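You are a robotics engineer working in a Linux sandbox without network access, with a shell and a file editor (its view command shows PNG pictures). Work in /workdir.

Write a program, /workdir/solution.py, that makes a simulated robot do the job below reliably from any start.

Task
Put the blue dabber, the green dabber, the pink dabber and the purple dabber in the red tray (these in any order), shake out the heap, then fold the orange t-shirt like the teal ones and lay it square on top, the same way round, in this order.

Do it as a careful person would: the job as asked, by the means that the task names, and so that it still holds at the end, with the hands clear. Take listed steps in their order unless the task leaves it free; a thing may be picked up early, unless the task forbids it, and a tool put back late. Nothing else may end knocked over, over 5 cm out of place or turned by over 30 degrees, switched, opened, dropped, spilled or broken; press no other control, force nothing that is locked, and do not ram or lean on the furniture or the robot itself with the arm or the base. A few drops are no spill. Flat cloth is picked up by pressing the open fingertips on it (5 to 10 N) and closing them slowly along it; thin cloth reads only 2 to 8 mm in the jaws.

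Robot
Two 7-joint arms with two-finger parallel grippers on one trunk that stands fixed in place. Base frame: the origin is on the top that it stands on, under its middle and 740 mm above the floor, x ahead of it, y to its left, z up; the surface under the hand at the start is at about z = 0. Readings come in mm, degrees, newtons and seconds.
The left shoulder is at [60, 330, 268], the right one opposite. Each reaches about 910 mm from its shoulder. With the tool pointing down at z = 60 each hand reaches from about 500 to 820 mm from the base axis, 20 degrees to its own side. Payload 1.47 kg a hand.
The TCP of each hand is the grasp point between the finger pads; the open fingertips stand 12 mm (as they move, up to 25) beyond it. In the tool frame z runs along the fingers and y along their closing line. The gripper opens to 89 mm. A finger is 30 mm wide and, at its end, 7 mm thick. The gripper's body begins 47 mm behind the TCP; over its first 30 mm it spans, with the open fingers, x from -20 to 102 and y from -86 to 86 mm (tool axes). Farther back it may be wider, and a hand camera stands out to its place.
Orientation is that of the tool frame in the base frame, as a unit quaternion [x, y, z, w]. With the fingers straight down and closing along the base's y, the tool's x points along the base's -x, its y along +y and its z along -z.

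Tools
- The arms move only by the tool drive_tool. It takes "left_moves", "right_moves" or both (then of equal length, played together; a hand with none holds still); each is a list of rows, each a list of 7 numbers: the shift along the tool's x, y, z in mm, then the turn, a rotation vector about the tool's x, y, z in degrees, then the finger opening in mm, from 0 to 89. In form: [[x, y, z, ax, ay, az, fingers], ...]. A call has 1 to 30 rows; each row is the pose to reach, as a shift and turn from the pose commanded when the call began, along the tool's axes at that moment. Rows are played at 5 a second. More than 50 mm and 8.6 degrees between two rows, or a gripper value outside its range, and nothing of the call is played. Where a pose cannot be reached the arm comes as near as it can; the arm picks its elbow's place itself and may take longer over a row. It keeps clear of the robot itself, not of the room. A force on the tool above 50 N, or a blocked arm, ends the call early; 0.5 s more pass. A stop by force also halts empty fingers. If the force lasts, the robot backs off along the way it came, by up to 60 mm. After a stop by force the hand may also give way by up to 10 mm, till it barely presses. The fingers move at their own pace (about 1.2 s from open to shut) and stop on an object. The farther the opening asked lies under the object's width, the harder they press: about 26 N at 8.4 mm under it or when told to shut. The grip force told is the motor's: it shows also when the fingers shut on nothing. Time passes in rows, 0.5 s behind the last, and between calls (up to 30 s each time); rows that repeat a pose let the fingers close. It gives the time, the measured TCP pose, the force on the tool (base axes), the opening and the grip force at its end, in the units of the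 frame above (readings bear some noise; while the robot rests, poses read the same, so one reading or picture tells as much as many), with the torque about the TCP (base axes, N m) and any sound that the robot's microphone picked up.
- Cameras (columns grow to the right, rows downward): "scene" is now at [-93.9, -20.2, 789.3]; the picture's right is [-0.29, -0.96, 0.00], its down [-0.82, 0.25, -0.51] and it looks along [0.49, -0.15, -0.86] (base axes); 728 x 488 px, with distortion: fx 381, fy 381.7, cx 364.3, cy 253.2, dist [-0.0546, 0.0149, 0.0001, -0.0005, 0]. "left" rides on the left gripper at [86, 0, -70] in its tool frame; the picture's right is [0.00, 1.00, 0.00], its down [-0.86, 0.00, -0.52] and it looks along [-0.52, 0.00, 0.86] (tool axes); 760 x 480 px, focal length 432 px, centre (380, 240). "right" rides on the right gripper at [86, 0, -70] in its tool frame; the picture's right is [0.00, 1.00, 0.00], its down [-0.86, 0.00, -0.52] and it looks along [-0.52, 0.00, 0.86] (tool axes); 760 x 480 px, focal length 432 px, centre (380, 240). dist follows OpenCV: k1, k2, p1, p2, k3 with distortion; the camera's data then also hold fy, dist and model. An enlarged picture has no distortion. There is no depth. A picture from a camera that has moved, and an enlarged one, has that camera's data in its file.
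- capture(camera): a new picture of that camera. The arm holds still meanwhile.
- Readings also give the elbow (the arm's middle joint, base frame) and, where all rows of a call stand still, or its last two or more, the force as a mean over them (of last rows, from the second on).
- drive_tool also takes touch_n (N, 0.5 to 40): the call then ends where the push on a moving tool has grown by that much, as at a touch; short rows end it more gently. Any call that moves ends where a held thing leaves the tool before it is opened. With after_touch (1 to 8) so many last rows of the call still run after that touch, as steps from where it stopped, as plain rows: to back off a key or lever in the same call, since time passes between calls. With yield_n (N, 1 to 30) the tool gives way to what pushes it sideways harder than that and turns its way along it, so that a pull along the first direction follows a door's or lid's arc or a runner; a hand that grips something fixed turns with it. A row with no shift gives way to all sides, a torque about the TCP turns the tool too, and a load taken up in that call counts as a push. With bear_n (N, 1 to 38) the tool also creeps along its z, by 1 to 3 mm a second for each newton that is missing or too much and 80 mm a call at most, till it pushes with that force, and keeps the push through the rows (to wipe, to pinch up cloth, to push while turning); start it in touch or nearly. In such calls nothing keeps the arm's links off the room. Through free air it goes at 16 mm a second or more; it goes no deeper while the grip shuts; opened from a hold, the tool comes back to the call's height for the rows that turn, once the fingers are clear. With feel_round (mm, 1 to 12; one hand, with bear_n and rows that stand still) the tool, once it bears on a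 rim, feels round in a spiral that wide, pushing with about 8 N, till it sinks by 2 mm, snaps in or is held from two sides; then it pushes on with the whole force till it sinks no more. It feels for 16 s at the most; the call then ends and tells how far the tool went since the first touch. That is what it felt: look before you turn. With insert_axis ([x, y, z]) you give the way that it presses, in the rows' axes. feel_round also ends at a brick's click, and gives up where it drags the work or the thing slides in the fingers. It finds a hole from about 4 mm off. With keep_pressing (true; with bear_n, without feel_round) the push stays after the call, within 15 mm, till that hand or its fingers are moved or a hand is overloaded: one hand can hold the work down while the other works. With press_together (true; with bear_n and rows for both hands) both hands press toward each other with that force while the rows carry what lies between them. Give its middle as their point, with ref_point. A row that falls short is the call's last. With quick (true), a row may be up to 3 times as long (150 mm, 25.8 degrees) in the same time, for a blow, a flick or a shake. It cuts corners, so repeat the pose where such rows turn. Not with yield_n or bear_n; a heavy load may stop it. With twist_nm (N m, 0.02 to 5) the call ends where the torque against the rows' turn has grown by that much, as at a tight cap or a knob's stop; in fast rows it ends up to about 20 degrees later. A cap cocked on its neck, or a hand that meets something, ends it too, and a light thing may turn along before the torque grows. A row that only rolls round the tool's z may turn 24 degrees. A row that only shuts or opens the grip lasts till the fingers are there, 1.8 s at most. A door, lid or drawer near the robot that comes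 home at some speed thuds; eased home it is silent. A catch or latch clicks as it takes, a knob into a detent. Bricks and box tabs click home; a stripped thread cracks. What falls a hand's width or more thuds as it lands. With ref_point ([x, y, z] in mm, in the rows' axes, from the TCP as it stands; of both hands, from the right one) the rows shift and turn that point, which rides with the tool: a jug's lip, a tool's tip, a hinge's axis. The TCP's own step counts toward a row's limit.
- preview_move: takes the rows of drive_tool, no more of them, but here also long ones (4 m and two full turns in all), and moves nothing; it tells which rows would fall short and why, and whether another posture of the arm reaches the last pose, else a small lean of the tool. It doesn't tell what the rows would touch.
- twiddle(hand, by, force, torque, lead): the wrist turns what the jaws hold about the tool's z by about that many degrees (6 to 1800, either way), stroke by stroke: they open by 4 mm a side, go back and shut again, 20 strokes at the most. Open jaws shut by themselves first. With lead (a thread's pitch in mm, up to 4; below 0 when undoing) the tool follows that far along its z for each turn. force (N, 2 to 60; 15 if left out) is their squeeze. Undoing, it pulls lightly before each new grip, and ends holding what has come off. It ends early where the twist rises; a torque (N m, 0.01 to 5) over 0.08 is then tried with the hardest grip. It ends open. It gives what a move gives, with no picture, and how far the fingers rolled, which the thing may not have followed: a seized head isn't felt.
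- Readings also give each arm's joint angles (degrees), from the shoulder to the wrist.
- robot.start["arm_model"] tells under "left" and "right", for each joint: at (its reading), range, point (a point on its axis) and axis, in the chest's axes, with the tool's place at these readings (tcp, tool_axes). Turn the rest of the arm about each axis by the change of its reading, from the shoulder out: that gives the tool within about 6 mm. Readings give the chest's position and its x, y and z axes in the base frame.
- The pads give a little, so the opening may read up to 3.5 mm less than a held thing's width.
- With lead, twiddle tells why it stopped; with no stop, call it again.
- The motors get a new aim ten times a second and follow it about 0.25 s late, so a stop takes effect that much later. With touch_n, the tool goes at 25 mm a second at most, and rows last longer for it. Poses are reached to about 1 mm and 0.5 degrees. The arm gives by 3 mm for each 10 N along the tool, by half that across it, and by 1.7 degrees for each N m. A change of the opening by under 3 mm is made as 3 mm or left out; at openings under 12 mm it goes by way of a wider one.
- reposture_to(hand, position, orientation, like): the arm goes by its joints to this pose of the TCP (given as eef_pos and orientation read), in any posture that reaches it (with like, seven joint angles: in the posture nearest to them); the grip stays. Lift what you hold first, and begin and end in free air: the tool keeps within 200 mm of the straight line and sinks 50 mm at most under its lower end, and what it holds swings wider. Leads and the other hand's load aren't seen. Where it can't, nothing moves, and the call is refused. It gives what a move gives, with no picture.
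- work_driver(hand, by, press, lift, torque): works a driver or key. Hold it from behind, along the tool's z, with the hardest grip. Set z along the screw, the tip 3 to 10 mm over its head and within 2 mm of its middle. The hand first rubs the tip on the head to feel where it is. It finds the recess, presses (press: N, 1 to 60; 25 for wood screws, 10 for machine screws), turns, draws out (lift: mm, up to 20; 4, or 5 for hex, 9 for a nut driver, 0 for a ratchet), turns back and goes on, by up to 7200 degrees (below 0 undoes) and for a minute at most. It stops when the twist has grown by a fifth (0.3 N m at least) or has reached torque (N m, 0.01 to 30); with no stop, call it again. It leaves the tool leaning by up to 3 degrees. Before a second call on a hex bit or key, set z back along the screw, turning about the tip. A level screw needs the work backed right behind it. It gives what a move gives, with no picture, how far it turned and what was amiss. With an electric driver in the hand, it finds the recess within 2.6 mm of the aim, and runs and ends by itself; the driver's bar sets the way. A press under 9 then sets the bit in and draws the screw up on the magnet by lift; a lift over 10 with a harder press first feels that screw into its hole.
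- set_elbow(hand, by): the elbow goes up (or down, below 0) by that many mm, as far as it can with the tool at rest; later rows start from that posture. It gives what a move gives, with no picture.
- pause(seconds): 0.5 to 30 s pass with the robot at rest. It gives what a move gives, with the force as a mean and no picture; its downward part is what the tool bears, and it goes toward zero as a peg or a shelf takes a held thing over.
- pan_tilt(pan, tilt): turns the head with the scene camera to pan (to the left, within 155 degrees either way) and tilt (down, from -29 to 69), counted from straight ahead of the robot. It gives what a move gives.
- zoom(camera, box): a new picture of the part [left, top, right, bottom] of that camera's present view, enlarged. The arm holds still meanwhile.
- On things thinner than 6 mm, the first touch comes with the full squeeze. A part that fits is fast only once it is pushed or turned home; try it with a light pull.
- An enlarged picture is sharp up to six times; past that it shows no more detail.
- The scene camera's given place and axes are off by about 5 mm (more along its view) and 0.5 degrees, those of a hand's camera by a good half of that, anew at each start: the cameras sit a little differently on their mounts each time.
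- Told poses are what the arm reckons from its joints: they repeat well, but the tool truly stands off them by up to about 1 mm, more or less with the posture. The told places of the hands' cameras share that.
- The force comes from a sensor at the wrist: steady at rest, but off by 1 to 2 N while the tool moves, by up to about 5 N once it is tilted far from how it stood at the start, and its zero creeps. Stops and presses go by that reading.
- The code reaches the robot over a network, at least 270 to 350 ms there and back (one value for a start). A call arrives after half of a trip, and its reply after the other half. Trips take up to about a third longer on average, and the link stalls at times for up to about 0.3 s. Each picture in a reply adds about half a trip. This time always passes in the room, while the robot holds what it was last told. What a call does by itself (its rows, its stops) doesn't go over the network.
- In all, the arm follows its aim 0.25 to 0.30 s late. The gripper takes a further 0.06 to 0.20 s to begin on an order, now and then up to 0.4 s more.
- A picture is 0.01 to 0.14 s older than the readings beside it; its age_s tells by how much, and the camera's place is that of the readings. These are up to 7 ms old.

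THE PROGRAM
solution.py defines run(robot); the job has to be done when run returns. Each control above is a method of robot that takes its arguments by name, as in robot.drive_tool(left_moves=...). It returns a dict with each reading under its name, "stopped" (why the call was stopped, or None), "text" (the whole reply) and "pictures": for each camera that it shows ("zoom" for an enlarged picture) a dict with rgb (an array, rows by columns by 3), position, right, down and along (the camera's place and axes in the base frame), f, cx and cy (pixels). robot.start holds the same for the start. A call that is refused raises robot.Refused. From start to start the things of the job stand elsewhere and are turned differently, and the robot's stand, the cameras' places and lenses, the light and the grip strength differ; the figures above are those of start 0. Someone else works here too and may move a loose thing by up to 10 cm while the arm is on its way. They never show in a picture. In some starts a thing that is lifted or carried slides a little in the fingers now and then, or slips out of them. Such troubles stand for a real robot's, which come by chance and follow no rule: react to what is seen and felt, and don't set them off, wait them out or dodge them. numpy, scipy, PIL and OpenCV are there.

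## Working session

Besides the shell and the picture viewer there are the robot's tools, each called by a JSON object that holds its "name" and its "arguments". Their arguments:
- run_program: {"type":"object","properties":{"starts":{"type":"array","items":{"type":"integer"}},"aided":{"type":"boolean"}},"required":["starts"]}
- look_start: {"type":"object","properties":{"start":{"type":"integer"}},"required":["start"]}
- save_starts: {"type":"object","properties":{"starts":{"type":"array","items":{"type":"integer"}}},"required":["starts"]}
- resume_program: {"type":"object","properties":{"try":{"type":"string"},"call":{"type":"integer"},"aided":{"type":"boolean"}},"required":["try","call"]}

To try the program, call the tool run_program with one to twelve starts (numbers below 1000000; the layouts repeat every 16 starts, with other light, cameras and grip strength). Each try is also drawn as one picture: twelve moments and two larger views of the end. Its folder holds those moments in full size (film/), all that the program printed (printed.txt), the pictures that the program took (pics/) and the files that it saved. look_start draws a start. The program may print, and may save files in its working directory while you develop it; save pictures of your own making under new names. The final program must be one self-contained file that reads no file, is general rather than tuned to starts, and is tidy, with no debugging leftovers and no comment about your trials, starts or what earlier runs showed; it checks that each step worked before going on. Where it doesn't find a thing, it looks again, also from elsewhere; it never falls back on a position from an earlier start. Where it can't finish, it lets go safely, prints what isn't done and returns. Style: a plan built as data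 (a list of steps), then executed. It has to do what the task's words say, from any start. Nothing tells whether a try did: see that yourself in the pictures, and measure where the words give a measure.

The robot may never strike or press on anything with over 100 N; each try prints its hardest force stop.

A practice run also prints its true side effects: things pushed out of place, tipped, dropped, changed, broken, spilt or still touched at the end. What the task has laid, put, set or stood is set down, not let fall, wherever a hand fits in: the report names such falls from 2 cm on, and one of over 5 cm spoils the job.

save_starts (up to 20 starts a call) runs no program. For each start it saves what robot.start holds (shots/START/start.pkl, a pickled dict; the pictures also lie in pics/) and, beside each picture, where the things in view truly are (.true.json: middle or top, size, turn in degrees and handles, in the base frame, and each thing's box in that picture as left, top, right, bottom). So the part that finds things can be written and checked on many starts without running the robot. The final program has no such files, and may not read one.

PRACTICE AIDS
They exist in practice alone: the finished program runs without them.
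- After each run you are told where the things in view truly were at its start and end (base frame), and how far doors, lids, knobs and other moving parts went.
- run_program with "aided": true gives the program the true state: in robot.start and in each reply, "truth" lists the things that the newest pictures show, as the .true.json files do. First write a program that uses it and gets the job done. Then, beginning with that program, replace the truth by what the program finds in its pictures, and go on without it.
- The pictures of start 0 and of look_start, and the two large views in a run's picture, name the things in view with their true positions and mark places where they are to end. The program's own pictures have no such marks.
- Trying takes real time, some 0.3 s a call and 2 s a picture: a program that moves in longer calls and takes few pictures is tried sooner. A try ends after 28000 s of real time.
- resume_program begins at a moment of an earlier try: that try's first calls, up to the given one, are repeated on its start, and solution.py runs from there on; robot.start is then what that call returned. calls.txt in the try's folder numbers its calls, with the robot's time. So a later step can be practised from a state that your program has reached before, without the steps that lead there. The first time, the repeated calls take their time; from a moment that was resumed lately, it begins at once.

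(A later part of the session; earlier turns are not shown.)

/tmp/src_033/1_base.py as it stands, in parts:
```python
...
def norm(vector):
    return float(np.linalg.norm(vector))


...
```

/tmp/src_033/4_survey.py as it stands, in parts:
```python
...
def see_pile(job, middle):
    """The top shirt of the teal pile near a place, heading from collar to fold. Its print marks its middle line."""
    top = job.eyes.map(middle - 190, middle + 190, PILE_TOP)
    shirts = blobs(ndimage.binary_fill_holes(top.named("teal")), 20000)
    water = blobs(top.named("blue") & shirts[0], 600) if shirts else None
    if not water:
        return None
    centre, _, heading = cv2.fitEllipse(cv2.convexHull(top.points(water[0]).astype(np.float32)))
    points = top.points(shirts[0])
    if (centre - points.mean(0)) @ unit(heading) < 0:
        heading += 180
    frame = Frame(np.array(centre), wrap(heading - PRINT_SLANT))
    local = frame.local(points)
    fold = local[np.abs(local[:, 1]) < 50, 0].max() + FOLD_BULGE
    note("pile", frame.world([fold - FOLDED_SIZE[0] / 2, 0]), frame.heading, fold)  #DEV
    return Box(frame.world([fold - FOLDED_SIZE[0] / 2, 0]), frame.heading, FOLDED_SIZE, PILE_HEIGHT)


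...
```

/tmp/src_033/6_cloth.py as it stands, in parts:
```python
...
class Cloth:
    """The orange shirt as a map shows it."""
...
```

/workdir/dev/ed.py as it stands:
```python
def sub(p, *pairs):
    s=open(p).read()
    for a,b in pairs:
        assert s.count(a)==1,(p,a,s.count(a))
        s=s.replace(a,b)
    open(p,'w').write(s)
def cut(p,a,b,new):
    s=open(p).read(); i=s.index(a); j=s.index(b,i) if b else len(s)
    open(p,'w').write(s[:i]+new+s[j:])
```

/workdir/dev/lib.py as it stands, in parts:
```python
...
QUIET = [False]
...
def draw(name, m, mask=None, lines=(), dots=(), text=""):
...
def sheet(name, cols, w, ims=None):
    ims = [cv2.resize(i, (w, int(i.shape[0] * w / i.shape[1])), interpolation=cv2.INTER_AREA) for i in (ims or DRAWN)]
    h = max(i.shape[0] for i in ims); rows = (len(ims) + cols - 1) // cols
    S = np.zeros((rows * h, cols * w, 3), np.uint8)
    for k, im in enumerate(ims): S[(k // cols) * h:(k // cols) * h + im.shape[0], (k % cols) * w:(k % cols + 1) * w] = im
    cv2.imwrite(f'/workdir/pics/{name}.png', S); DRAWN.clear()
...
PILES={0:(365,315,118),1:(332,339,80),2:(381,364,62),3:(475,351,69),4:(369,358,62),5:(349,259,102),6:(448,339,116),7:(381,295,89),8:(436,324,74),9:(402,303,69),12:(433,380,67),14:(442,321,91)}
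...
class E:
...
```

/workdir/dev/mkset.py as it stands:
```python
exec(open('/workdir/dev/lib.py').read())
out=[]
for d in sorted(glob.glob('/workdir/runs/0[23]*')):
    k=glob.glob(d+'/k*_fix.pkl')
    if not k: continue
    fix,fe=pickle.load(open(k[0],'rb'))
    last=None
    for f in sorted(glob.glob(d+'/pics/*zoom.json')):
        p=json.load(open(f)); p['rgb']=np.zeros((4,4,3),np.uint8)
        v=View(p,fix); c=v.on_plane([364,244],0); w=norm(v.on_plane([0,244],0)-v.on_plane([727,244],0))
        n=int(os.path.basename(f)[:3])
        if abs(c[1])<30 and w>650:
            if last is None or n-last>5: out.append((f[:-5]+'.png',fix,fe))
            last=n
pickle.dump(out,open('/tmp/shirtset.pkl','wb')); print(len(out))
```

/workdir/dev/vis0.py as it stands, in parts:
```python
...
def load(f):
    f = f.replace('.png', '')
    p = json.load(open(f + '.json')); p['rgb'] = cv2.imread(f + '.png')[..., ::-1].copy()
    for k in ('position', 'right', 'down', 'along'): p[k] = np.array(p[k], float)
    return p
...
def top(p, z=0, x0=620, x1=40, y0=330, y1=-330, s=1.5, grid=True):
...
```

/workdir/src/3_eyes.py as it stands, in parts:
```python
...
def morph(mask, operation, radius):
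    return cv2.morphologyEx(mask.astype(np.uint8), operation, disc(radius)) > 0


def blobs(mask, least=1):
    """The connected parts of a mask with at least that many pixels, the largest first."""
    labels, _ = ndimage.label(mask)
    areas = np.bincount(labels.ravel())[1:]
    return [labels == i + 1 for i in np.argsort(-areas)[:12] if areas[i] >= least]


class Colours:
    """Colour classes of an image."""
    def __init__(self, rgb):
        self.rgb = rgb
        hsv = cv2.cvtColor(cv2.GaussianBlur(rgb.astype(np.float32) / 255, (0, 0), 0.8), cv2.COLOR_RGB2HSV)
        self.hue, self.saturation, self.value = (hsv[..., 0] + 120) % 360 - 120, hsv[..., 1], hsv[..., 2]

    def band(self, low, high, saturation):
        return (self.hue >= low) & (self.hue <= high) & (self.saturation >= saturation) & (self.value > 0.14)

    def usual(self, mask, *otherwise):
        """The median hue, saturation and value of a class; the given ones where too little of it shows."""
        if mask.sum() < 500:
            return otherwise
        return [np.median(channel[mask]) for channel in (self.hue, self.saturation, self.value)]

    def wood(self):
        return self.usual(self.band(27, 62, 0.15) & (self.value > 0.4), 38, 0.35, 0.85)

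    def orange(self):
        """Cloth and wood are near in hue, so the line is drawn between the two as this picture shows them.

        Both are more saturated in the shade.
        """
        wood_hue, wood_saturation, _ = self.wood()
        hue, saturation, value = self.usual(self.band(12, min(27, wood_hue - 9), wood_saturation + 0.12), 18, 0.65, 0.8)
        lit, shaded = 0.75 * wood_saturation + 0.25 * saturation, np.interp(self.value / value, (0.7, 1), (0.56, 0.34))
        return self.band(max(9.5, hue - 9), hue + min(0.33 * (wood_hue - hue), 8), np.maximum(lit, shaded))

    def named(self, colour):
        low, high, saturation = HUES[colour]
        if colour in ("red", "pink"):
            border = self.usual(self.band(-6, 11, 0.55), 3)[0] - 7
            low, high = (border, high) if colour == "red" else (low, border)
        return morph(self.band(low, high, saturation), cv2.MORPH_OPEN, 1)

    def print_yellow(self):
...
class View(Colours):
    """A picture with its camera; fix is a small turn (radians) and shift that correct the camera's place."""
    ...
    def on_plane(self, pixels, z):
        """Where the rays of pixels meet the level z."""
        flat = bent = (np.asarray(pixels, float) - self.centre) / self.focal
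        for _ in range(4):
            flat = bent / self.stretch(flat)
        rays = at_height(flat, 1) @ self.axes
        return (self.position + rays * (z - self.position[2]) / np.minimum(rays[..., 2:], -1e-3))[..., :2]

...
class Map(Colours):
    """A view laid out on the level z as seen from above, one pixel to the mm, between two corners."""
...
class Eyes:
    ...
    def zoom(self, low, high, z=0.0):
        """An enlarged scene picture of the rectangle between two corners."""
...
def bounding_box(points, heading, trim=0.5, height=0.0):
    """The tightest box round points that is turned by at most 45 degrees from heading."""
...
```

View /workdir/pics/a.png

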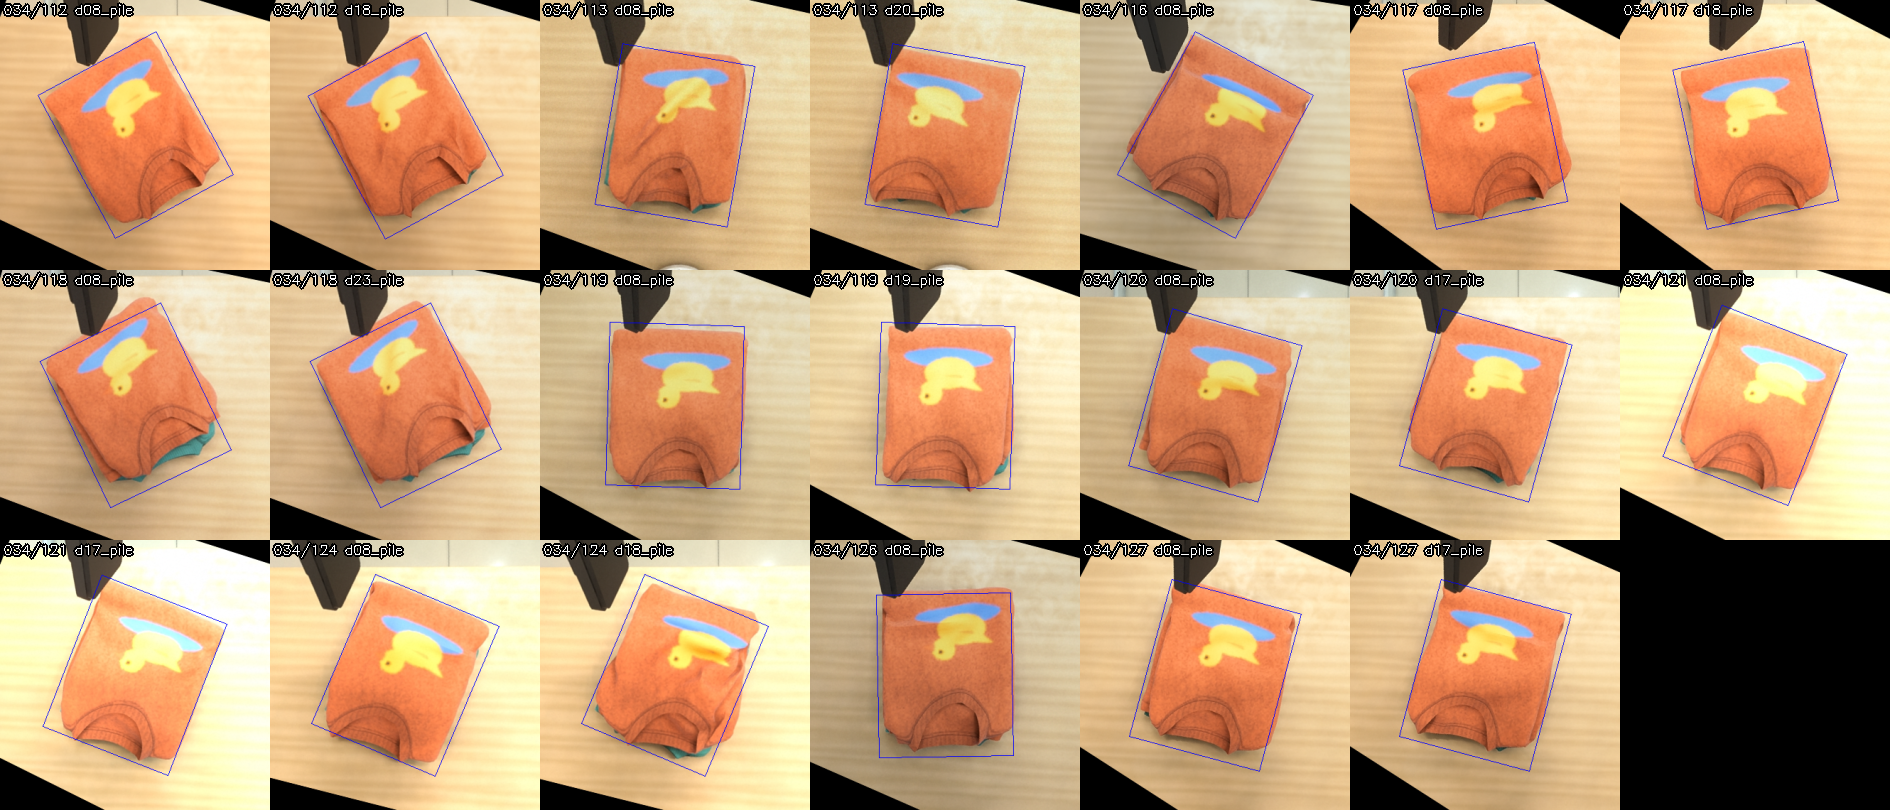

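```bash
cd /workdir && ls runs/034_start121/pics | grep left; ls runs/034_start123/pics | grep png | tail -22 | tr '\n' ' '; echo; ls runs/034_start118/pics | grep -B8 left.png | grep png| tr '\n' ' '; grep -A7 lift_packet runs/034_start118/log.txt | head -9 | cut -c1-220
cat > dev/q7.py <<'EOF'
exec(open('/workdir/dev/lib.py').read())
def im(a,lo,hi): return cv2.applyColorMap(np.clip((a-lo)/(hi-lo)*255,0,255).astype(np.uint8),cv2.COLORMAP_JET)
g=lambda k:cv2.cvtColor(k.astype(np.uint8)*255,cv2.COLOR_GRAY2BGR)
I=[]
f=sorted(glob.glob('/workdir/runs/034_start121/pics/*left.png'))[-1]
c=np.array([402,303.]); m=Map(View(load(f)),54,c-190,c+190)
wh,ws,_=m.wood(); print(wh,ws,m.usual(m.band(12,min(27,wh-9),ws+.12),18,.65))
I+=[m.rgb[...,::-1].copy(),im(m.hue,10,60),im(m.saturation,.0,.8),g(m.orange())]
for p in [(100,190),(150,150),(250,190),(80,200),(300,50)]: print(p,m.rgb[p],m.hue[p].round(1),m.saturation[p].round(2))
for f in sorted(glob.glob('/workdir/runs/034_start123/pics/*.png'))[-4:]:
    v=View(load(f)); i=v.rgb[...,::-1].copy(); i[v.named('teal')]//=2; i[v.named('blue')]=(255,0,0); I.append(i)
    t=v.band(120,191,.15); print(f,np.percentile(v.hue[t],[2,50,98]),np.percentile(v.saturation[t],[2,50,98])*100)
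sheet('b',4,470,I)
EOF
python3 dev/q7.py
```

```text
000_left.json
000_left.png
226_left.json
226_left.png
376_left.json
376_left.png
079_zoom.png 080_zoom.png 082_right.png 090_right.png 097_zoom.png 098_zoom.png 099_zoom.png 100_zoom.png 102_zoom.png 103_zoom.png 104_scene.png 105_zoom.png 106_left.png 107_zoom.png 109_zoom.png 110_zoom.png 111_zoom.png 112_zoom.png 113_scene.png 114_zoom.png 115_left.png 116_zoom.png 
000_left.png 212_zoom.png 217_zoom.png 220_zoom.png 222_zoom.png 228_left.png 490_zoom.png 495_zoom.png 497_zoom.png 499_zoom.png 505_left.png #181 drive lift_packet t=336/966 |l [525,25,298] w7.0 F[0,-2,-1] e[148,270] j1,123 |r [520,-100,299] w8.1 F[0,2,0] e[118,-300] j4,123 
    truth [[544, -92, 96], [536, -3, 102], [519, -81, 186], [531, -17, 158]] neck [524.0, -42.0, 90.0] open 0.09 top 301.0 mid [531.0, -42.0, 204.0] corners [[579, 33], [523, 55], [517, -131], [568, -136]]
#183 drive lay_on_pile t=339/1009 |l [309,340,301] w7.0 F[2,-3,0] e[-51,377] j-14,122 |r [366,222,299] w8.1 F[-1,3,0] e[200,-168] j18,124 
    truth [[358, 262, 94], [310, 327, 100], [338, 244, 183], [314, 311, 165]] neck [317.0, 285.0, 89.0] open 0.08 top 301.0 mid [331.0, 286.0, 204.0] corners [[400, 222], [328, 377], [279, 356], [372, 196]]
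    beside 0.0
#185 drive lay_on_pile t=344/1072 |l [490,432,83] w7.8 F[0,-4,2] e[157,329] j-29,97 |r [539,308,80] w7.8 F[-3,2,5] e[240,-111] j7,121 
    truth [[394, 266, 58], [355, 344, 57], [462, 302, 66], [413, 357, 53]] neck [367.0, 295.0, 52.0] open 0.23 top 84.0 mid [462.0, 346.0, 55.0] corners [[565, 300], [481, 461], [333, 381], [417, 221]]
#187 drive lay_on_pile t=346/1100 |l [508,442,81] w52.2 F[0,0,0] e[174,327] j-29,95 |r [558,314,78] w52.5 F[-1,0,3] e[244,-111] j6,121 
--
50.50048 0.30074567 [np.float32(21.878304), np.float32(0.61710876), np.float32(0.99544495)]
(100, 190) [255 183 118] 28.7 0.54
(150, 150) [255 198 132] 31.6 0.49
(250, 190) [245 133  86] 17.8 0.64
(80, 200) [255 209 144] 35.0 0.44
(300, 50) [255 228 171] 41.2 0.33
/workdir/runs/034_start123/pics/113_scene.png [133.1 163.9 178.6] [21.3 39.8 46.4]
/workdir/runs/034_start123/pics/114_zoom.png [144.3 164.  189.5] [26.6 39.  44.8]
/workdir/runs/034_start123/pics/115_left.png [158.1 164.7 166. ] [35.3 44.3 45.9]
/workdir/runs/034_start123/pics/116_zoom.png [144.2 164.  189.5] [26.4 39.  44.8]
```

View /workdir/pics/b.png

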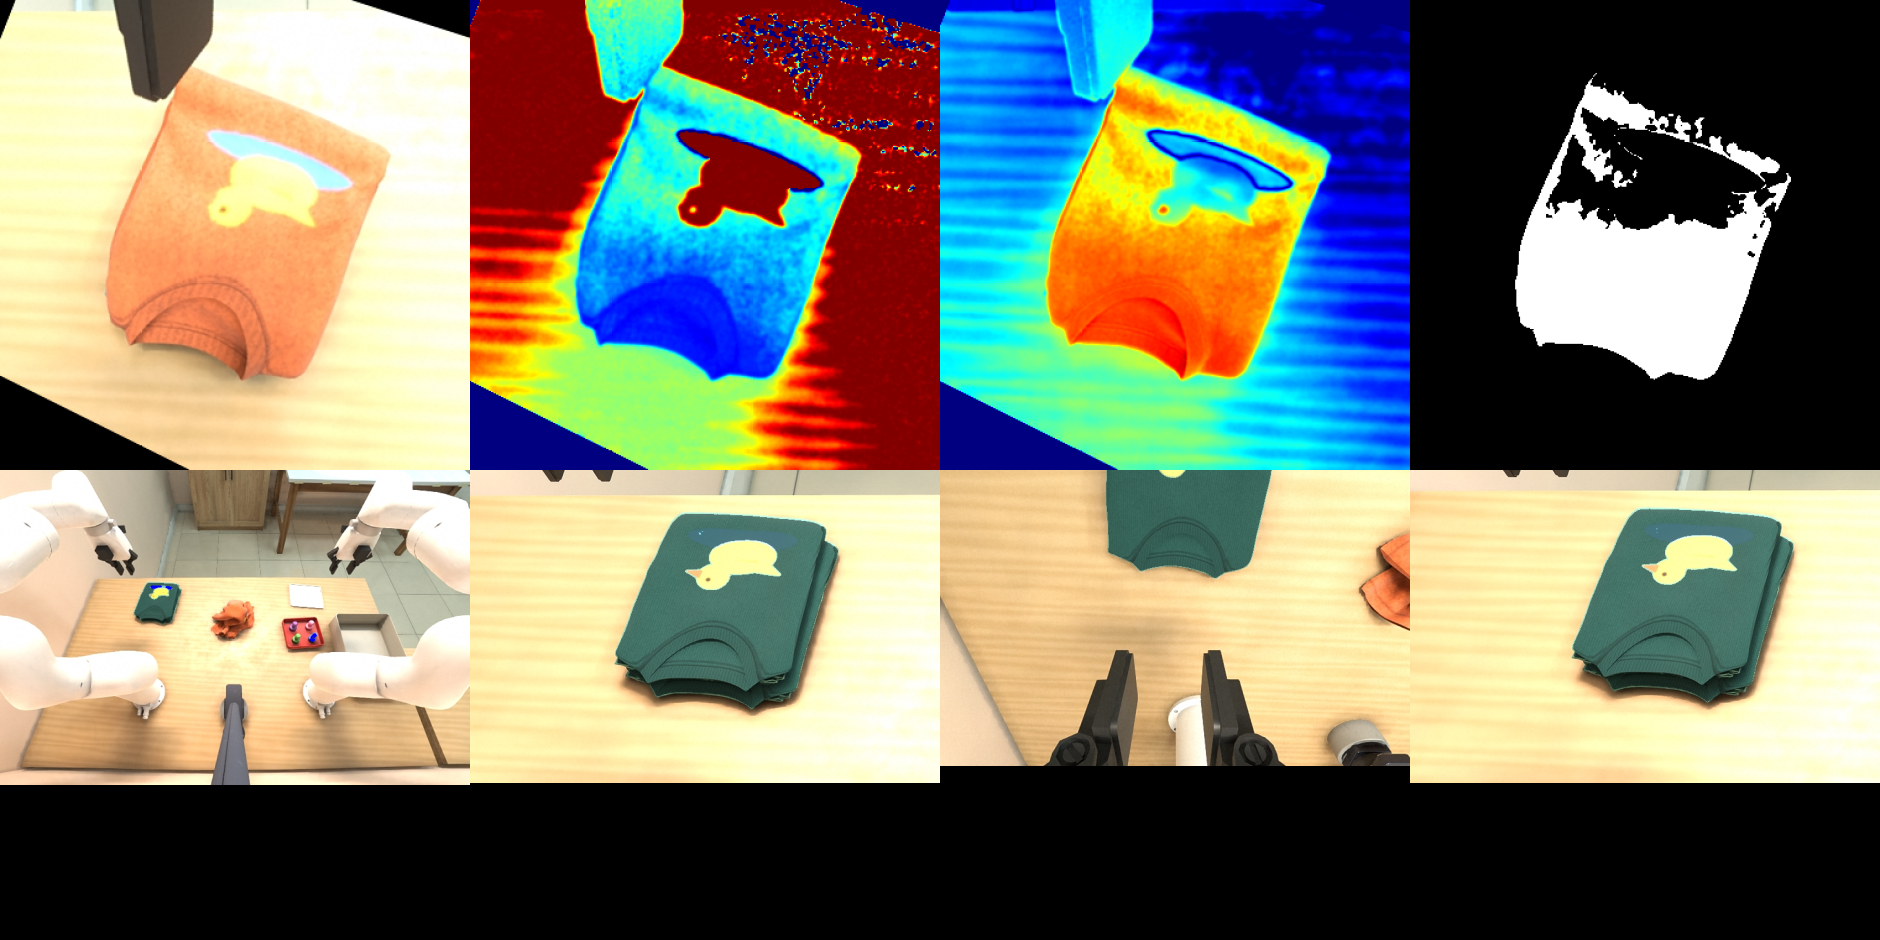

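```bash
cd /workdir && cat > /tmp/e.py <<'EOF'
exec(open('/workdir/dev/ed.py').read())
sub('/workdir/src/3_eyes.py',
('''hsv[..., 1], hsv[..., 2]
''','''hsv[..., 1], hsv[..., 2]
        self.glare = self.value > 0.975     # with its strongest channel cut off, a colour pales and shifts in hue
'''),
('''        return self.band(max(9.5, hue - 9), hue + min(0.33 * (wood_hue - hue), 8), np.maximum(lit, shaded))
''','''        return (self.band(max(9.5, min(hue, 20) - 9), hue + min(0.33 * (wood_hue - hue), 8), np.maximum(lit, shaded))
                | self.glare & self.band(hue, 39, max(wood_saturation + 0.1, 0.42)))
'''),
('''        return morph(self.band(low, high, saturation), cv2.MORPH_OPEN, 1)
''','''        if colour == "blue":
            low, saturation = np.where(self.glare, 177, low), np.where(self.glare, 0.17, saturation)
        return morph(self.band(low, high, saturation), cv2.MORPH_OPEN, 1)
'''))
sub('/workdir/src/4_survey.py',
('''    water = blobs(top.named("blue") & shirts[0], 600) if shirts else None
''','''    bluer = top.band(top.usual(top.named("teal"), 170)[0] + 20, 235, 0.2) | top.named("blue")
    water = blobs(bluer & shirts[0], 600) if shirts else None
'''))
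EOF
python3 /tmp/e.py
cat > dev/q8.py <<'EOF'
# stress tests: pile pose, shirt on pile
exec(open('/workdir/dev/lib.py').read())
QUIET[0]=True
G=[(1,1,1),(1.1,1.1,1.1),(1.12,1.08,1.02),(1.03,1.08,1.12),(.85,.85,.85),(.97,1.03,.97),(1.03,.97,1.03)]
def gain(p,g): q=dict(p); q['rgb']=np.clip(p['rgb']*np.array(g),0,255).astype(np.uint8); q['rgb'][p['rgb']>252]=255 if min(g)>.9 else 215; return q
class J: pass
E1=[]
for d in sorted(glob.glob('/workdir/runs/03[234]*')+glob.glob('/workdir/runs/029*')):
    n=int(d.split('start')[1]); fix,fe=pickle.load(open(d+'/k01_fix.pkl','rb'))
    t=[o for f in glob.glob(f'/workdir/shots/{n%16}/pics/*.true.json') for o in json.load(open(f))['things'] if 'teal' in o['name'] and o['centre'][2]>25]
    c,yaw=(np.array(t[0]['centre'][:2]),t[0]['yaw']) if t else (np.array(PILES[n%16][:2],float),PILES[n%16][2]) if n%16 in PILES else (np.array([490,364.]),84) if n%16==11 else (None,0)
    if c is None: continue
    for f in sorted(glob.glob(d+'/pics/*zoom.json')):
        p=json.load(open(f)); p['rgb']=np.zeros((4,4,3),np.uint8); v=View(p,fix)
        if int(os.path.basename(f)[:3])>90 and norm(v.on_plane([364,244],33)-c)<50 and norm(v.on_plane([0,244],0)-v.on_plane([727,244],0))<750: break
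    p=load(f[:-5]); r=[]
    for g in G:
        j=J(); j.eyes=E(View(gain(p,g),fix)); b=see_pile(j,c)
        r.append([*(b.origin-c),b.heading+90-yaw] if b else [99,99,99])
    r=np.array(r); E1.append(r[0])
    if (np.abs(r)>[6,6,2.5]).any(): print('PILE',d[14:],r.round().tolist())
    for f in sorted(glob.glob(d+'/pics/*left.png'))[1:]:
        if d[14:17]<'033' or n==123: continue
        p=load(f); r=[]
        for g in G:
            try:
                cl=Cloth(Map(View(gain(p,g)),54,c-190,c+190)); b=bounding_box(cl.points,yaw-90,.1); r.append([*b.size,100*len(cl.points)/b.size.prod(),10*cl.shows_print])
            except Setback: r.append([0,0,0,0])
        r=np.array(r)
        if np.ptp(r,axis=0).max()>4: print('TOP',f[14:],r.round().astype(int).tolist())
print(np.mean(E1,0),np.std(E1,0),np.abs(E1).max(0))
EOF
time python3 dev/q8.py
```

```text
TOP 033_start45610/pics/237_left.png [[217, 185, 94, 10], [216, 184, 92, 10], [218, 186, 92, 10], [216, 184, 91, 10], [217, 185, 94, 0], [217, 185, 93, 10], [218, 186, 94, 10]]
TOP 034_start121/pics/226_left.png [[219, 187, 93, 10], [215, 186, 92, 10], [264, 186, 79, 10], [214, 185, 92, 10], [206, 187, 60, 0], [217, 185, 94, 10], [222, 188, 93, 10]]
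TOP 034_start121/pics/376_left.png [[217, 185, 94, 10], [214, 184, 92, 10], [247, 185, 82, 10], [213, 185, 92, 10], [174, 192, 65, 0], [218, 184, 93, 10], [223, 187, 91, 10]]
TOP 034_start124/pics/227_left.png [[226, 181, 95, 10], [225, 181, 95, 10], [308, 234, 64, 10], [225, 180, 95, 10], [226, 181, 95, 10], [225, 179, 95, 10], [227, 182, 94, 10]]
TOP 034_start124/pics/405_left.png [[219, 200, 86, 10], [219, 198, 87, 10], [301, 256, 59, 10], [219, 198, 87, 10], [219, 198, 87, 10], [217, 198, 87, 10], [220, 199, 87, 10]]
[ 0.9  0.3 -0.1] [1.7 1.3 0.4] [5.4 3.  1.1]
real	0m38.036s
user	0m35.615s
sys	0m3.591s
```

```bash
cd /workdir && cat > /tmp/e.py <<'EOF'
exec(open('/workdir/dev/ed.py').read())
sub('/workdir/src/3_eyes.py',
('self.band(27, 62, 0.15) & (self.value > 0.4), 38','self.band(27, 62, 0.15) & (self.value > 0.4) & ~self.glare, 38'),
('''        return (self.band(max(9.5, min(hue, 20) - 9), hue + min(0.33 * (wood_hue - hue), 8), np.maximum(lit, shaded))
                | self.glare & self.band(hue, 39, max(wood_saturation + 0.1, 0.42)))
''','''        glaring = self.band(hue, min(wood_hue - 3, 33), 0.38) | self.band(hue, 36, wood_saturation + 0.1)
        hue = min(hue, 21)
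        return (self.band(max(9.5, hue - 9), hue + min(0.33 * (wood_hue - hue), 8), np.maximum(lit, shaded))
                | glaring & self.glare)
'''))
EOF
python3 /tmp/e.py; sed -i 's/(.85,.85,.85),//' dev/q8.py; python3 dev/q8.py
cat > dev/q9.py <<'EOF'
# stress test: shirt on table
exec(open('/workdir/dev/lib.py').read())
QUIET[0]=True
new=Colours.orange
def old(self):
    wood_hue, wood_saturation,_ = self.usual(self.band(27, 62, 0.15) & (self.value > 0.4),38,.35,1)
    hue, saturation,value = self.usual(self.band(12, min(27, wood_hue - 9), wood_saturation + 0.12), 18, 0.65,.8)
    return self.band(max(9.5, hue - 9), hue + min(0.33 * (wood_hue - hue), 8), np.maximum(wood_saturation + 0.25 * (saturation - wood_saturation),np.interp(self.value / value, (0.7, 1), (0.56, 0.34))))
G=[(1,1,1),(1.12,1.08,1.02),(1.03,1.08,1.12)]
def gain(p,g): q=dict(p); q['rgb']=np.clip(p['rgb']*np.array(g),0,255).astype(np.uint8); return q
R=[]
for f,fix,fe in pickle.load(open('/tmp/shirtset.pkl','rb'))[::2]:
  p=load(f)
  for g in G:
    m=Map(View(gain(p,g),fix),4,np.array((30,-340)),np.array((fe+30,340)))
    if g==G[0]: Colours.orange=old; a=Cloth(m); Colours.orange=new
    b=Cloth(m); d=a.mask^b.mask
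    R.append((morph(d,cv2.MORPH_OPEN,2).sum(),d.sum(),(f[14:],g),m,a.mask,b.mask))
    R.sort(key=lambda r:-r[0]); 
    if len(R)>8: R[8]=R[8][:3]
print([(int(r[0]),int(r[1])) for r in R[::20]]); print([(int(r[0]),int(r[1])) for r in R if r[2][1]==G[0]][:12])
for r in R[:8]:
    print(r[:3]); draw('x',r[3],r[5],text=r[2][0])
sheet('b',4,400)
EOF
python3 dev/mkset.py; time python3 dev/q9.py
```

```text
TOP 033_start45610/pics/237_left.png [[217, 185, 94, 10], [217, 185, 92, 10], [218, 185, 90, 10], [216, 184, 94, 10], [217, 184, 94, 10], [218, 185, 94, 10]]
TOP 033_start512004/pics/230_left.png [[219, 202, 94, 10], [221, 202, 94, 10], [225, 201, 94, 10], [219, 201, 94, 10], [220, 200, 94, 10], [219, 202, 94, 10]]
TOP 033_start600005/pics/233_left.png [[222, 195, 96, 10], [221, 196, 96, 10], [222, 196, 96, 10], [222, 195, 96, 10], [222, 195, 96, 10], [310, 273, 58, 10]]
TOP 034_start121/pics/226_left.png [[219, 187, 93, 10], [205, 186, 61, 10], [205, 186, 57, 0], [209, 186, 76, 10], [212, 184, 94, 10], [207, 187, 76, 10]]
TOP 034_start121/pics/376_left.png [[215, 186, 92, 10], [155, 185, 73, 0], [146, 183, 77, 0], [159, 188, 75, 0], [214, 184, 92, 10], [181, 191, 68, 0]]
TOP 034_start124/pics/405_left.png [[219, 199, 87, 10], [218, 199, 86, 10], [209, 198, 81, 10], [219, 199, 86, 10], [218, 198, 87, 10], [219, 198, 87, 10]]
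[ 0.9  0.3 -0.1] [1.7 1.3 0.4] [5.4 3.  1.1]
383bash:  8820 Killed                     python3 dev/q9.py

real	2m32.900s
user	1m18.448s
sys	0m35.143s
```

View /workdir/pics/b.png

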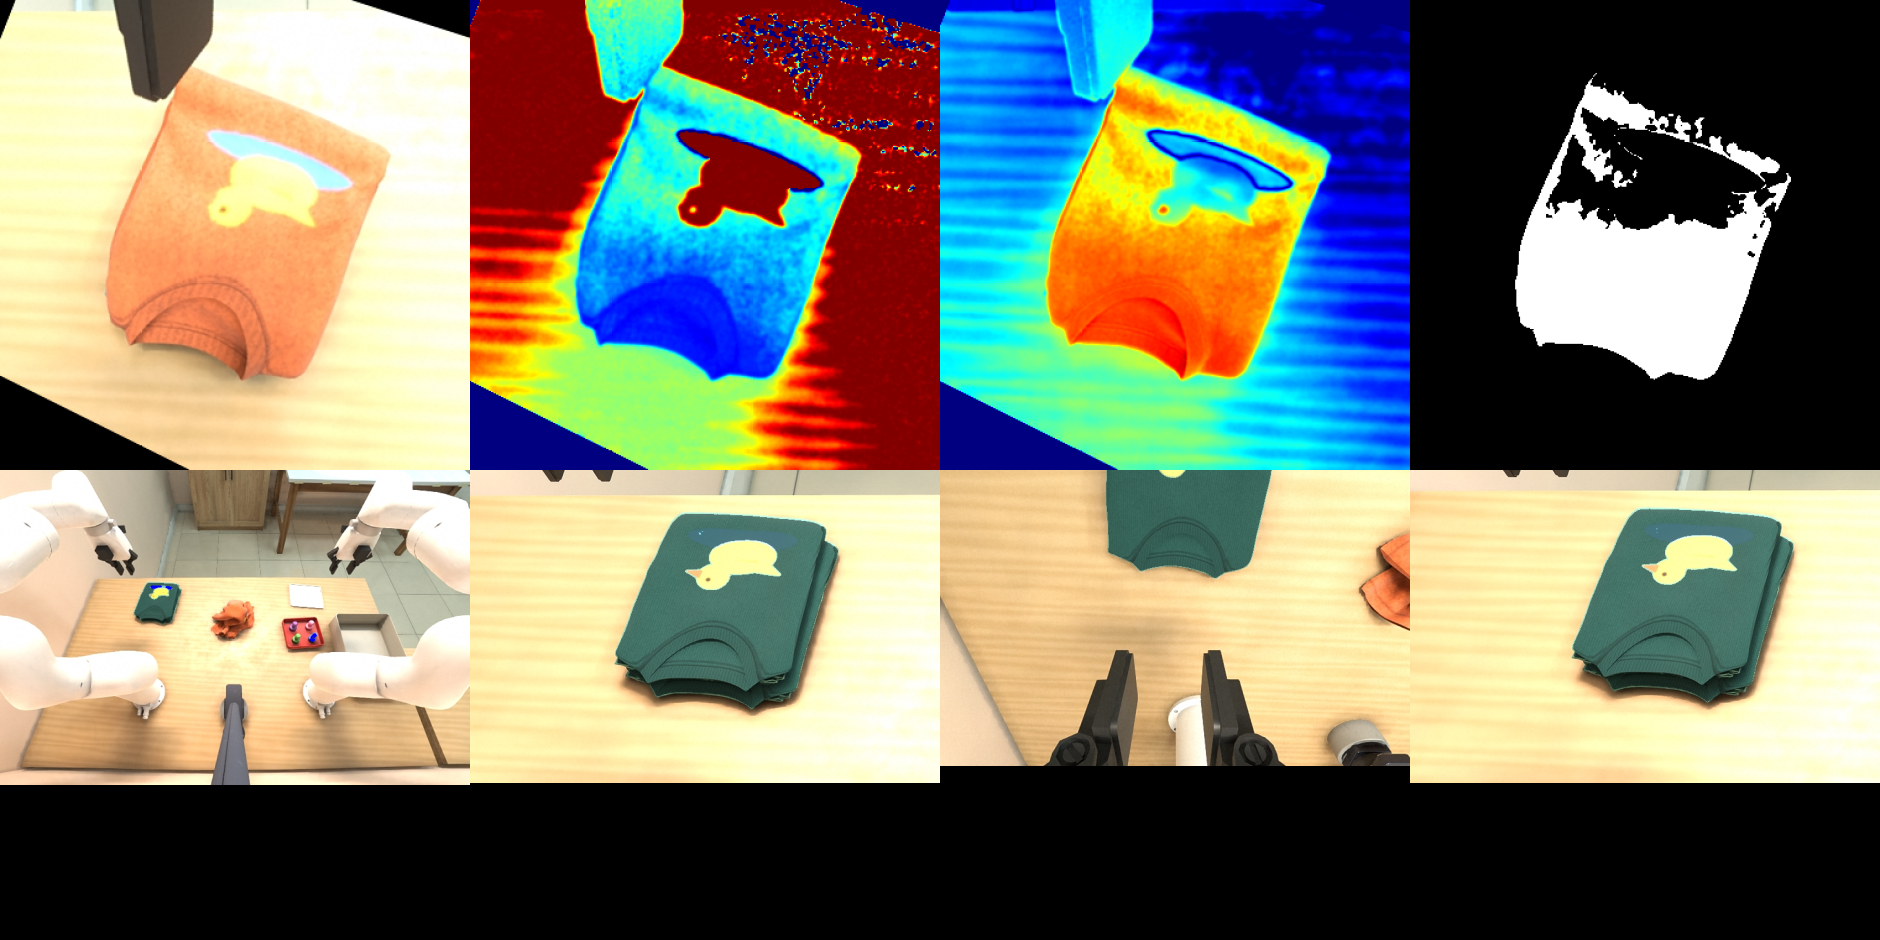

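```bash
cd /workdir && cat > /tmp/e.py <<'EOF'
exec(open('/workdir/dev/ed.py').read())
cut('/workdir/src/3_eyes.py','    def wood(self):','    def named(','''    def wood(self):
        return self.usual(self.band(23, 62, 0.15) & (self.saturation < 0.5) & (self.value > 0.4) & ~self.glare, 38, 0.35, 0.85)

    def orange(self):
        """Cloth and wood are near in hue, so the line is drawn between the two as this picture shows them.

        Both are more saturated in the shade. In glare their colours overlap, and the picture's edges decide.
        """
        wood_hue, wood_saturation, _ = self.wood()
        hue, saturation, value = self.usual(self.band(11, min(27, wood_hue - 8), wood_saturation + 0.12), 18, 0.65, 0.8)
        lit, shaded = 0.75 * wood_saturation + 0.25 * saturation, np.interp(self.value / value, (0.7, 1), (0.56, 0.34))
        sure = self.band(max(9.5, hue - 10), hue + min(0.33 * (wood_hue - hue), 8), np.maximum(lit, shaded))
        unsure = self.glare & self.band(hue, 48, 0.28) & ~sure
        seeds = np.where(unsure, 0, np.where(sure, 1, 2)).astype(np.int32)
        return sure | (cv2.watershed(cv2.GaussianBlur(self.rgb, (0, 0), 0.8), seeds) == 1)

''')
EOF
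python3 /tmp/e.py; python3 dev/q8.py; sed -i 's/if len(R)>8: R\[8\]=R\[8\]\[:3\]/R[8:]=[r[:3] for r in R[8:]]/; s/\[::2\]/[::3]/' dev/q9.py; rm pics/b.png; time python3 dev/q9.py
```

```text
TOP 033_start512004/pics/230_left.png [[221, 201, 94, 10], [221, 201, 94, 10], [224, 201, 94, 10], [220, 201, 94, 10], [221, 201, 94, 10], [220, 202, 94, 10]]
TOP 034_start121/pics/226_left.png [[219, 186, 94, 10], [218, 185, 89, 10], [219, 185, 95, 10], [219, 186, 94, 10], [216, 184, 64, 0], [219, 185, 95, 10]]
TOP 034_start121/pics/376_left.png [[220, 185, 94, 10], [219, 184, 88, 10], [222, 184, 74, 10], [219, 184, 93, 10], [218, 184, 69, 10], [220, 184, 94, 10]]
[ 0.9  0.3 -0.1] [1.7 1.3 0.4] [5.4 3.  1.1]
[(4241, 4779), (686, 1544), (237, 1158), (60, 682), (22, 892), (0, 330), (0, 426), (0, 362), (0, 98), (0, 723), (0, 637), (0, 0), (0, 0), (0, 440), (0, 447), (0, 627), (0, 124), (0, 406), (0, 5), (0, 466)]
[(1285, 1664), (796, 1440), (400, 915), (300, 1240), (256, 1644), (237, 1158), (235, 1004), (144, 882), (135, 369), (124, 731), (76, 925), (33, 105)]
(np.int64(4241), np.int64(4779), ('032_start102/pics/204_zoom.png', (1.12, 1.08, 1.02)))
(np.int64(3337), np.int64(3825), ('032_start100/pics/204_zoom.png', (1.12, 1.08, 1.02)))
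(np.int64(2837), np.int64(3456), ('032_start96/pics/206_zoom.png', (1.12, 1.08, 1.02)))
(np.int64(2796), np.int64(3837), ('033_start314162/pics/173_zoom.png', (1.12, 1.08, 1.02)))
(np.int64(2667), np.int64(3818), ('032_start100/pics/153_zoom.png', (1.12, 1.08, 1.02)))
(np.int64(2626), np.int64(3320), ('034_start112/pics/320_zoom.png', (1.12, 1.08, 1.02)))
(np.int64(2382), np.int64(3034), ('034_start113/pics/265_zoom.png', (1.12, 1.08, 1.02)))
(np.int64(2353), np.int64(2612), ('034_start124/pics/100_zoom.png', (1.12, 1.08, 1.02)))
real	1m2.017s
user	1m0.174s
sys	0m3.676s
```

View /workdir/pics/b.png

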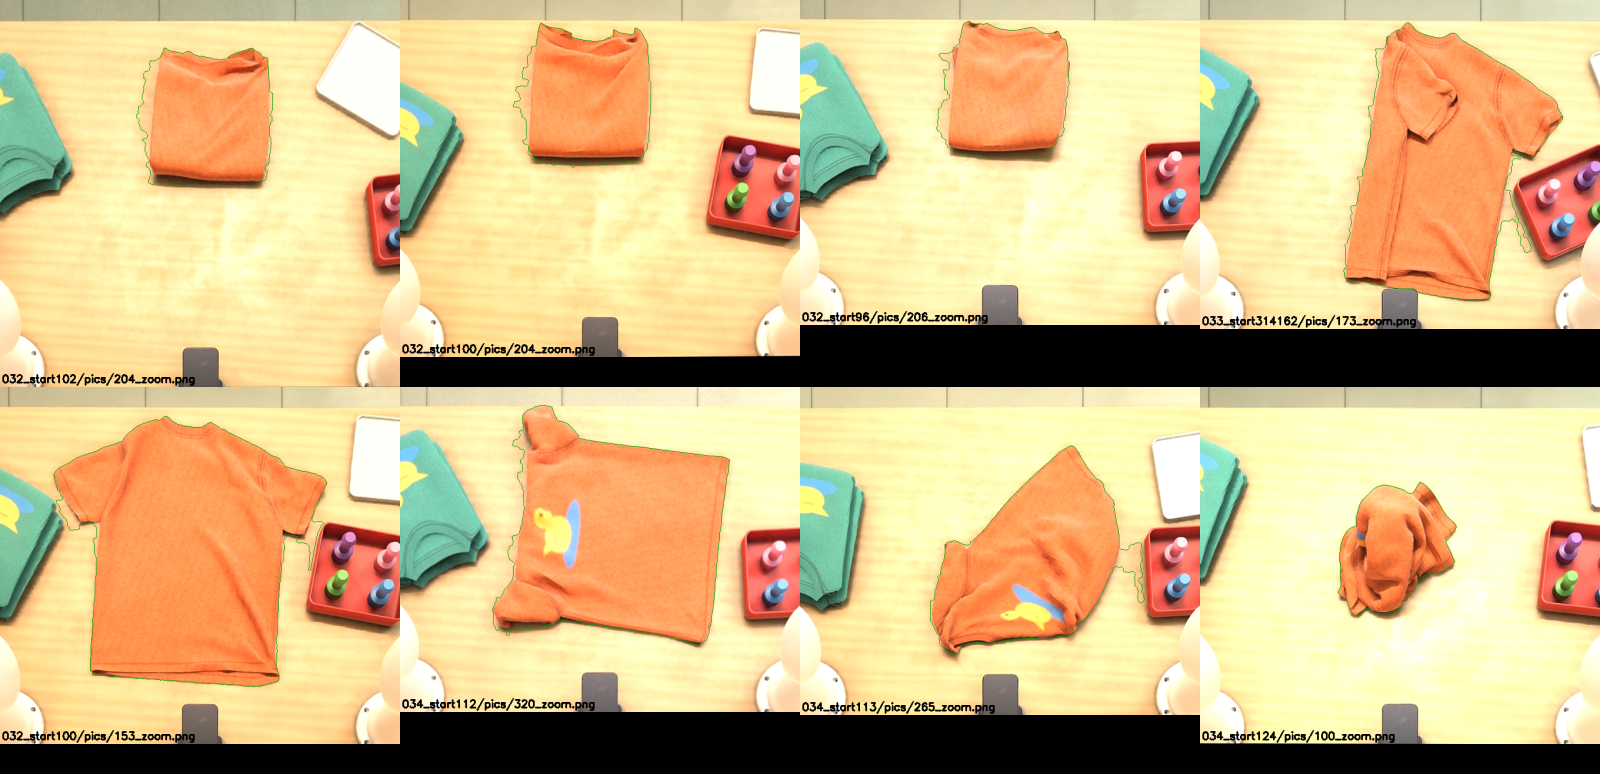

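```bash
cd /workdir && cat > /tmp/e.py <<'EOF'
exec(open('/workdir/dev/ed.py').read())
sub('/workdir/src/3_eyes.py',
('''        unsure = self.glare & self.band(hue, 48, 0.28) & ~sure
        seeds = np.where(unsure, 0, np.where(sure, 1, 2)).astype(np.int32)
        return sure | (cv2.watershed(cv2.GaussianBlur(self.rgb, (0, 0), 0.8), seeds) == 1)
''','''        possible = sure | self.glare & self.band(hue, 45, 0.3)
        seeds = np.select([morph(sure, cv2.MORPH_ERODE, 4), ~possible], [1, 2]).astype(np.int32)
        flooded = cv2.watershed(cv2.GaussianBlur(self.rgb, (0, 0), 1.2), seeds) == 1
        return np.where(self.glare, flooded, sure)
'''))
EOF
python3 /tmp/e.py; python3 dev/q8.py;  rm pics/b.png; python3 dev/q9.py
```

```text
TOP 033_start512004/pics/230_left.png [[221, 201, 94, 10], [221, 200, 94, 10], [224, 201, 94, 10], [219, 201, 94, 10], [221, 201, 94, 10], [220, 202, 94, 10]]
TOP 034_start121/pics/226_left.png [[219, 185, 94, 10], [218, 184, 94, 10], [219, 184, 94, 10], [218, 184, 95, 10], [142, 191, 75, 0], [219, 185, 95, 10]]
TOP 034_start121/pics/376_left.png [[220, 184, 93, 10], [131, 193, 80, 0], [131, 194, 79, 0], [216, 183, 91, 10], [130, 184, 84, 0], [220, 184, 94, 10]]
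TOP 034_start124/pics/405_left.png [[219, 197, 87, 10], [219, 197, 87, 10], [219, 197, 87, 10], [218, 198, 87, 10], [215, 196, 80, 10], [220, 198, 87, 10]]
[ 0.9  0.3 -0.1] [1.7 1.3 0.4] [5.4 3.  1.1]
[(2945, 3459), (473, 1913), (186, 751), (89, 985), (58, 1576), (39, 466), (17, 678), (0, 2), (0, 691), (0, 27), (0, 2), (0, 340), (0, 360), (0, 272), (0, 616), (0, 9), (0, 327), (0, 1), (0, 5), (0, 469)]
[(2945, 3459), (2663, 2982), (529, 1673), (498, 1530), (400, 977), (331, 1933), (255, 472), (235, 1147), (207, 1373), (180, 1094), (124, 753), (89, 1012)]
(np.int64(2945), np.int64(3459), ('029_start85/pics/095_zoom.png', (1, 1, 1)))
(np.int64(2838), np.int64(3361), ('029_start85/pics/095_zoom.png', (1.03, 1.08, 1.12)))
(np.int64(2700), np.int64(3052), ('034_start124/pics/100_zoom.png', (1.03, 1.08, 1.12)))
(np.int64(2663), np.int64(2982), ('034_start124/pics/100_zoom.png', (1, 1, 1)))
(np.int64(2307), np.int64(2634), ('034_start124/pics/100_zoom.png', (1.12, 1.08, 1.02)))
(np.int64(1594), np.int64(2232), ('032_start100/pics/204_zoom.png', (1.12, 1.08, 1.02)))
(np.int64(1510), np.int64(2181), ('032_start102/pics/204_zoom.png', (1.12, 1.08, 1.02)))
(np.int64(1368), np.int64(2768), ('033_start900008/pics/129_zoom.png', (1.12, 1.08, 1.02)))
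```

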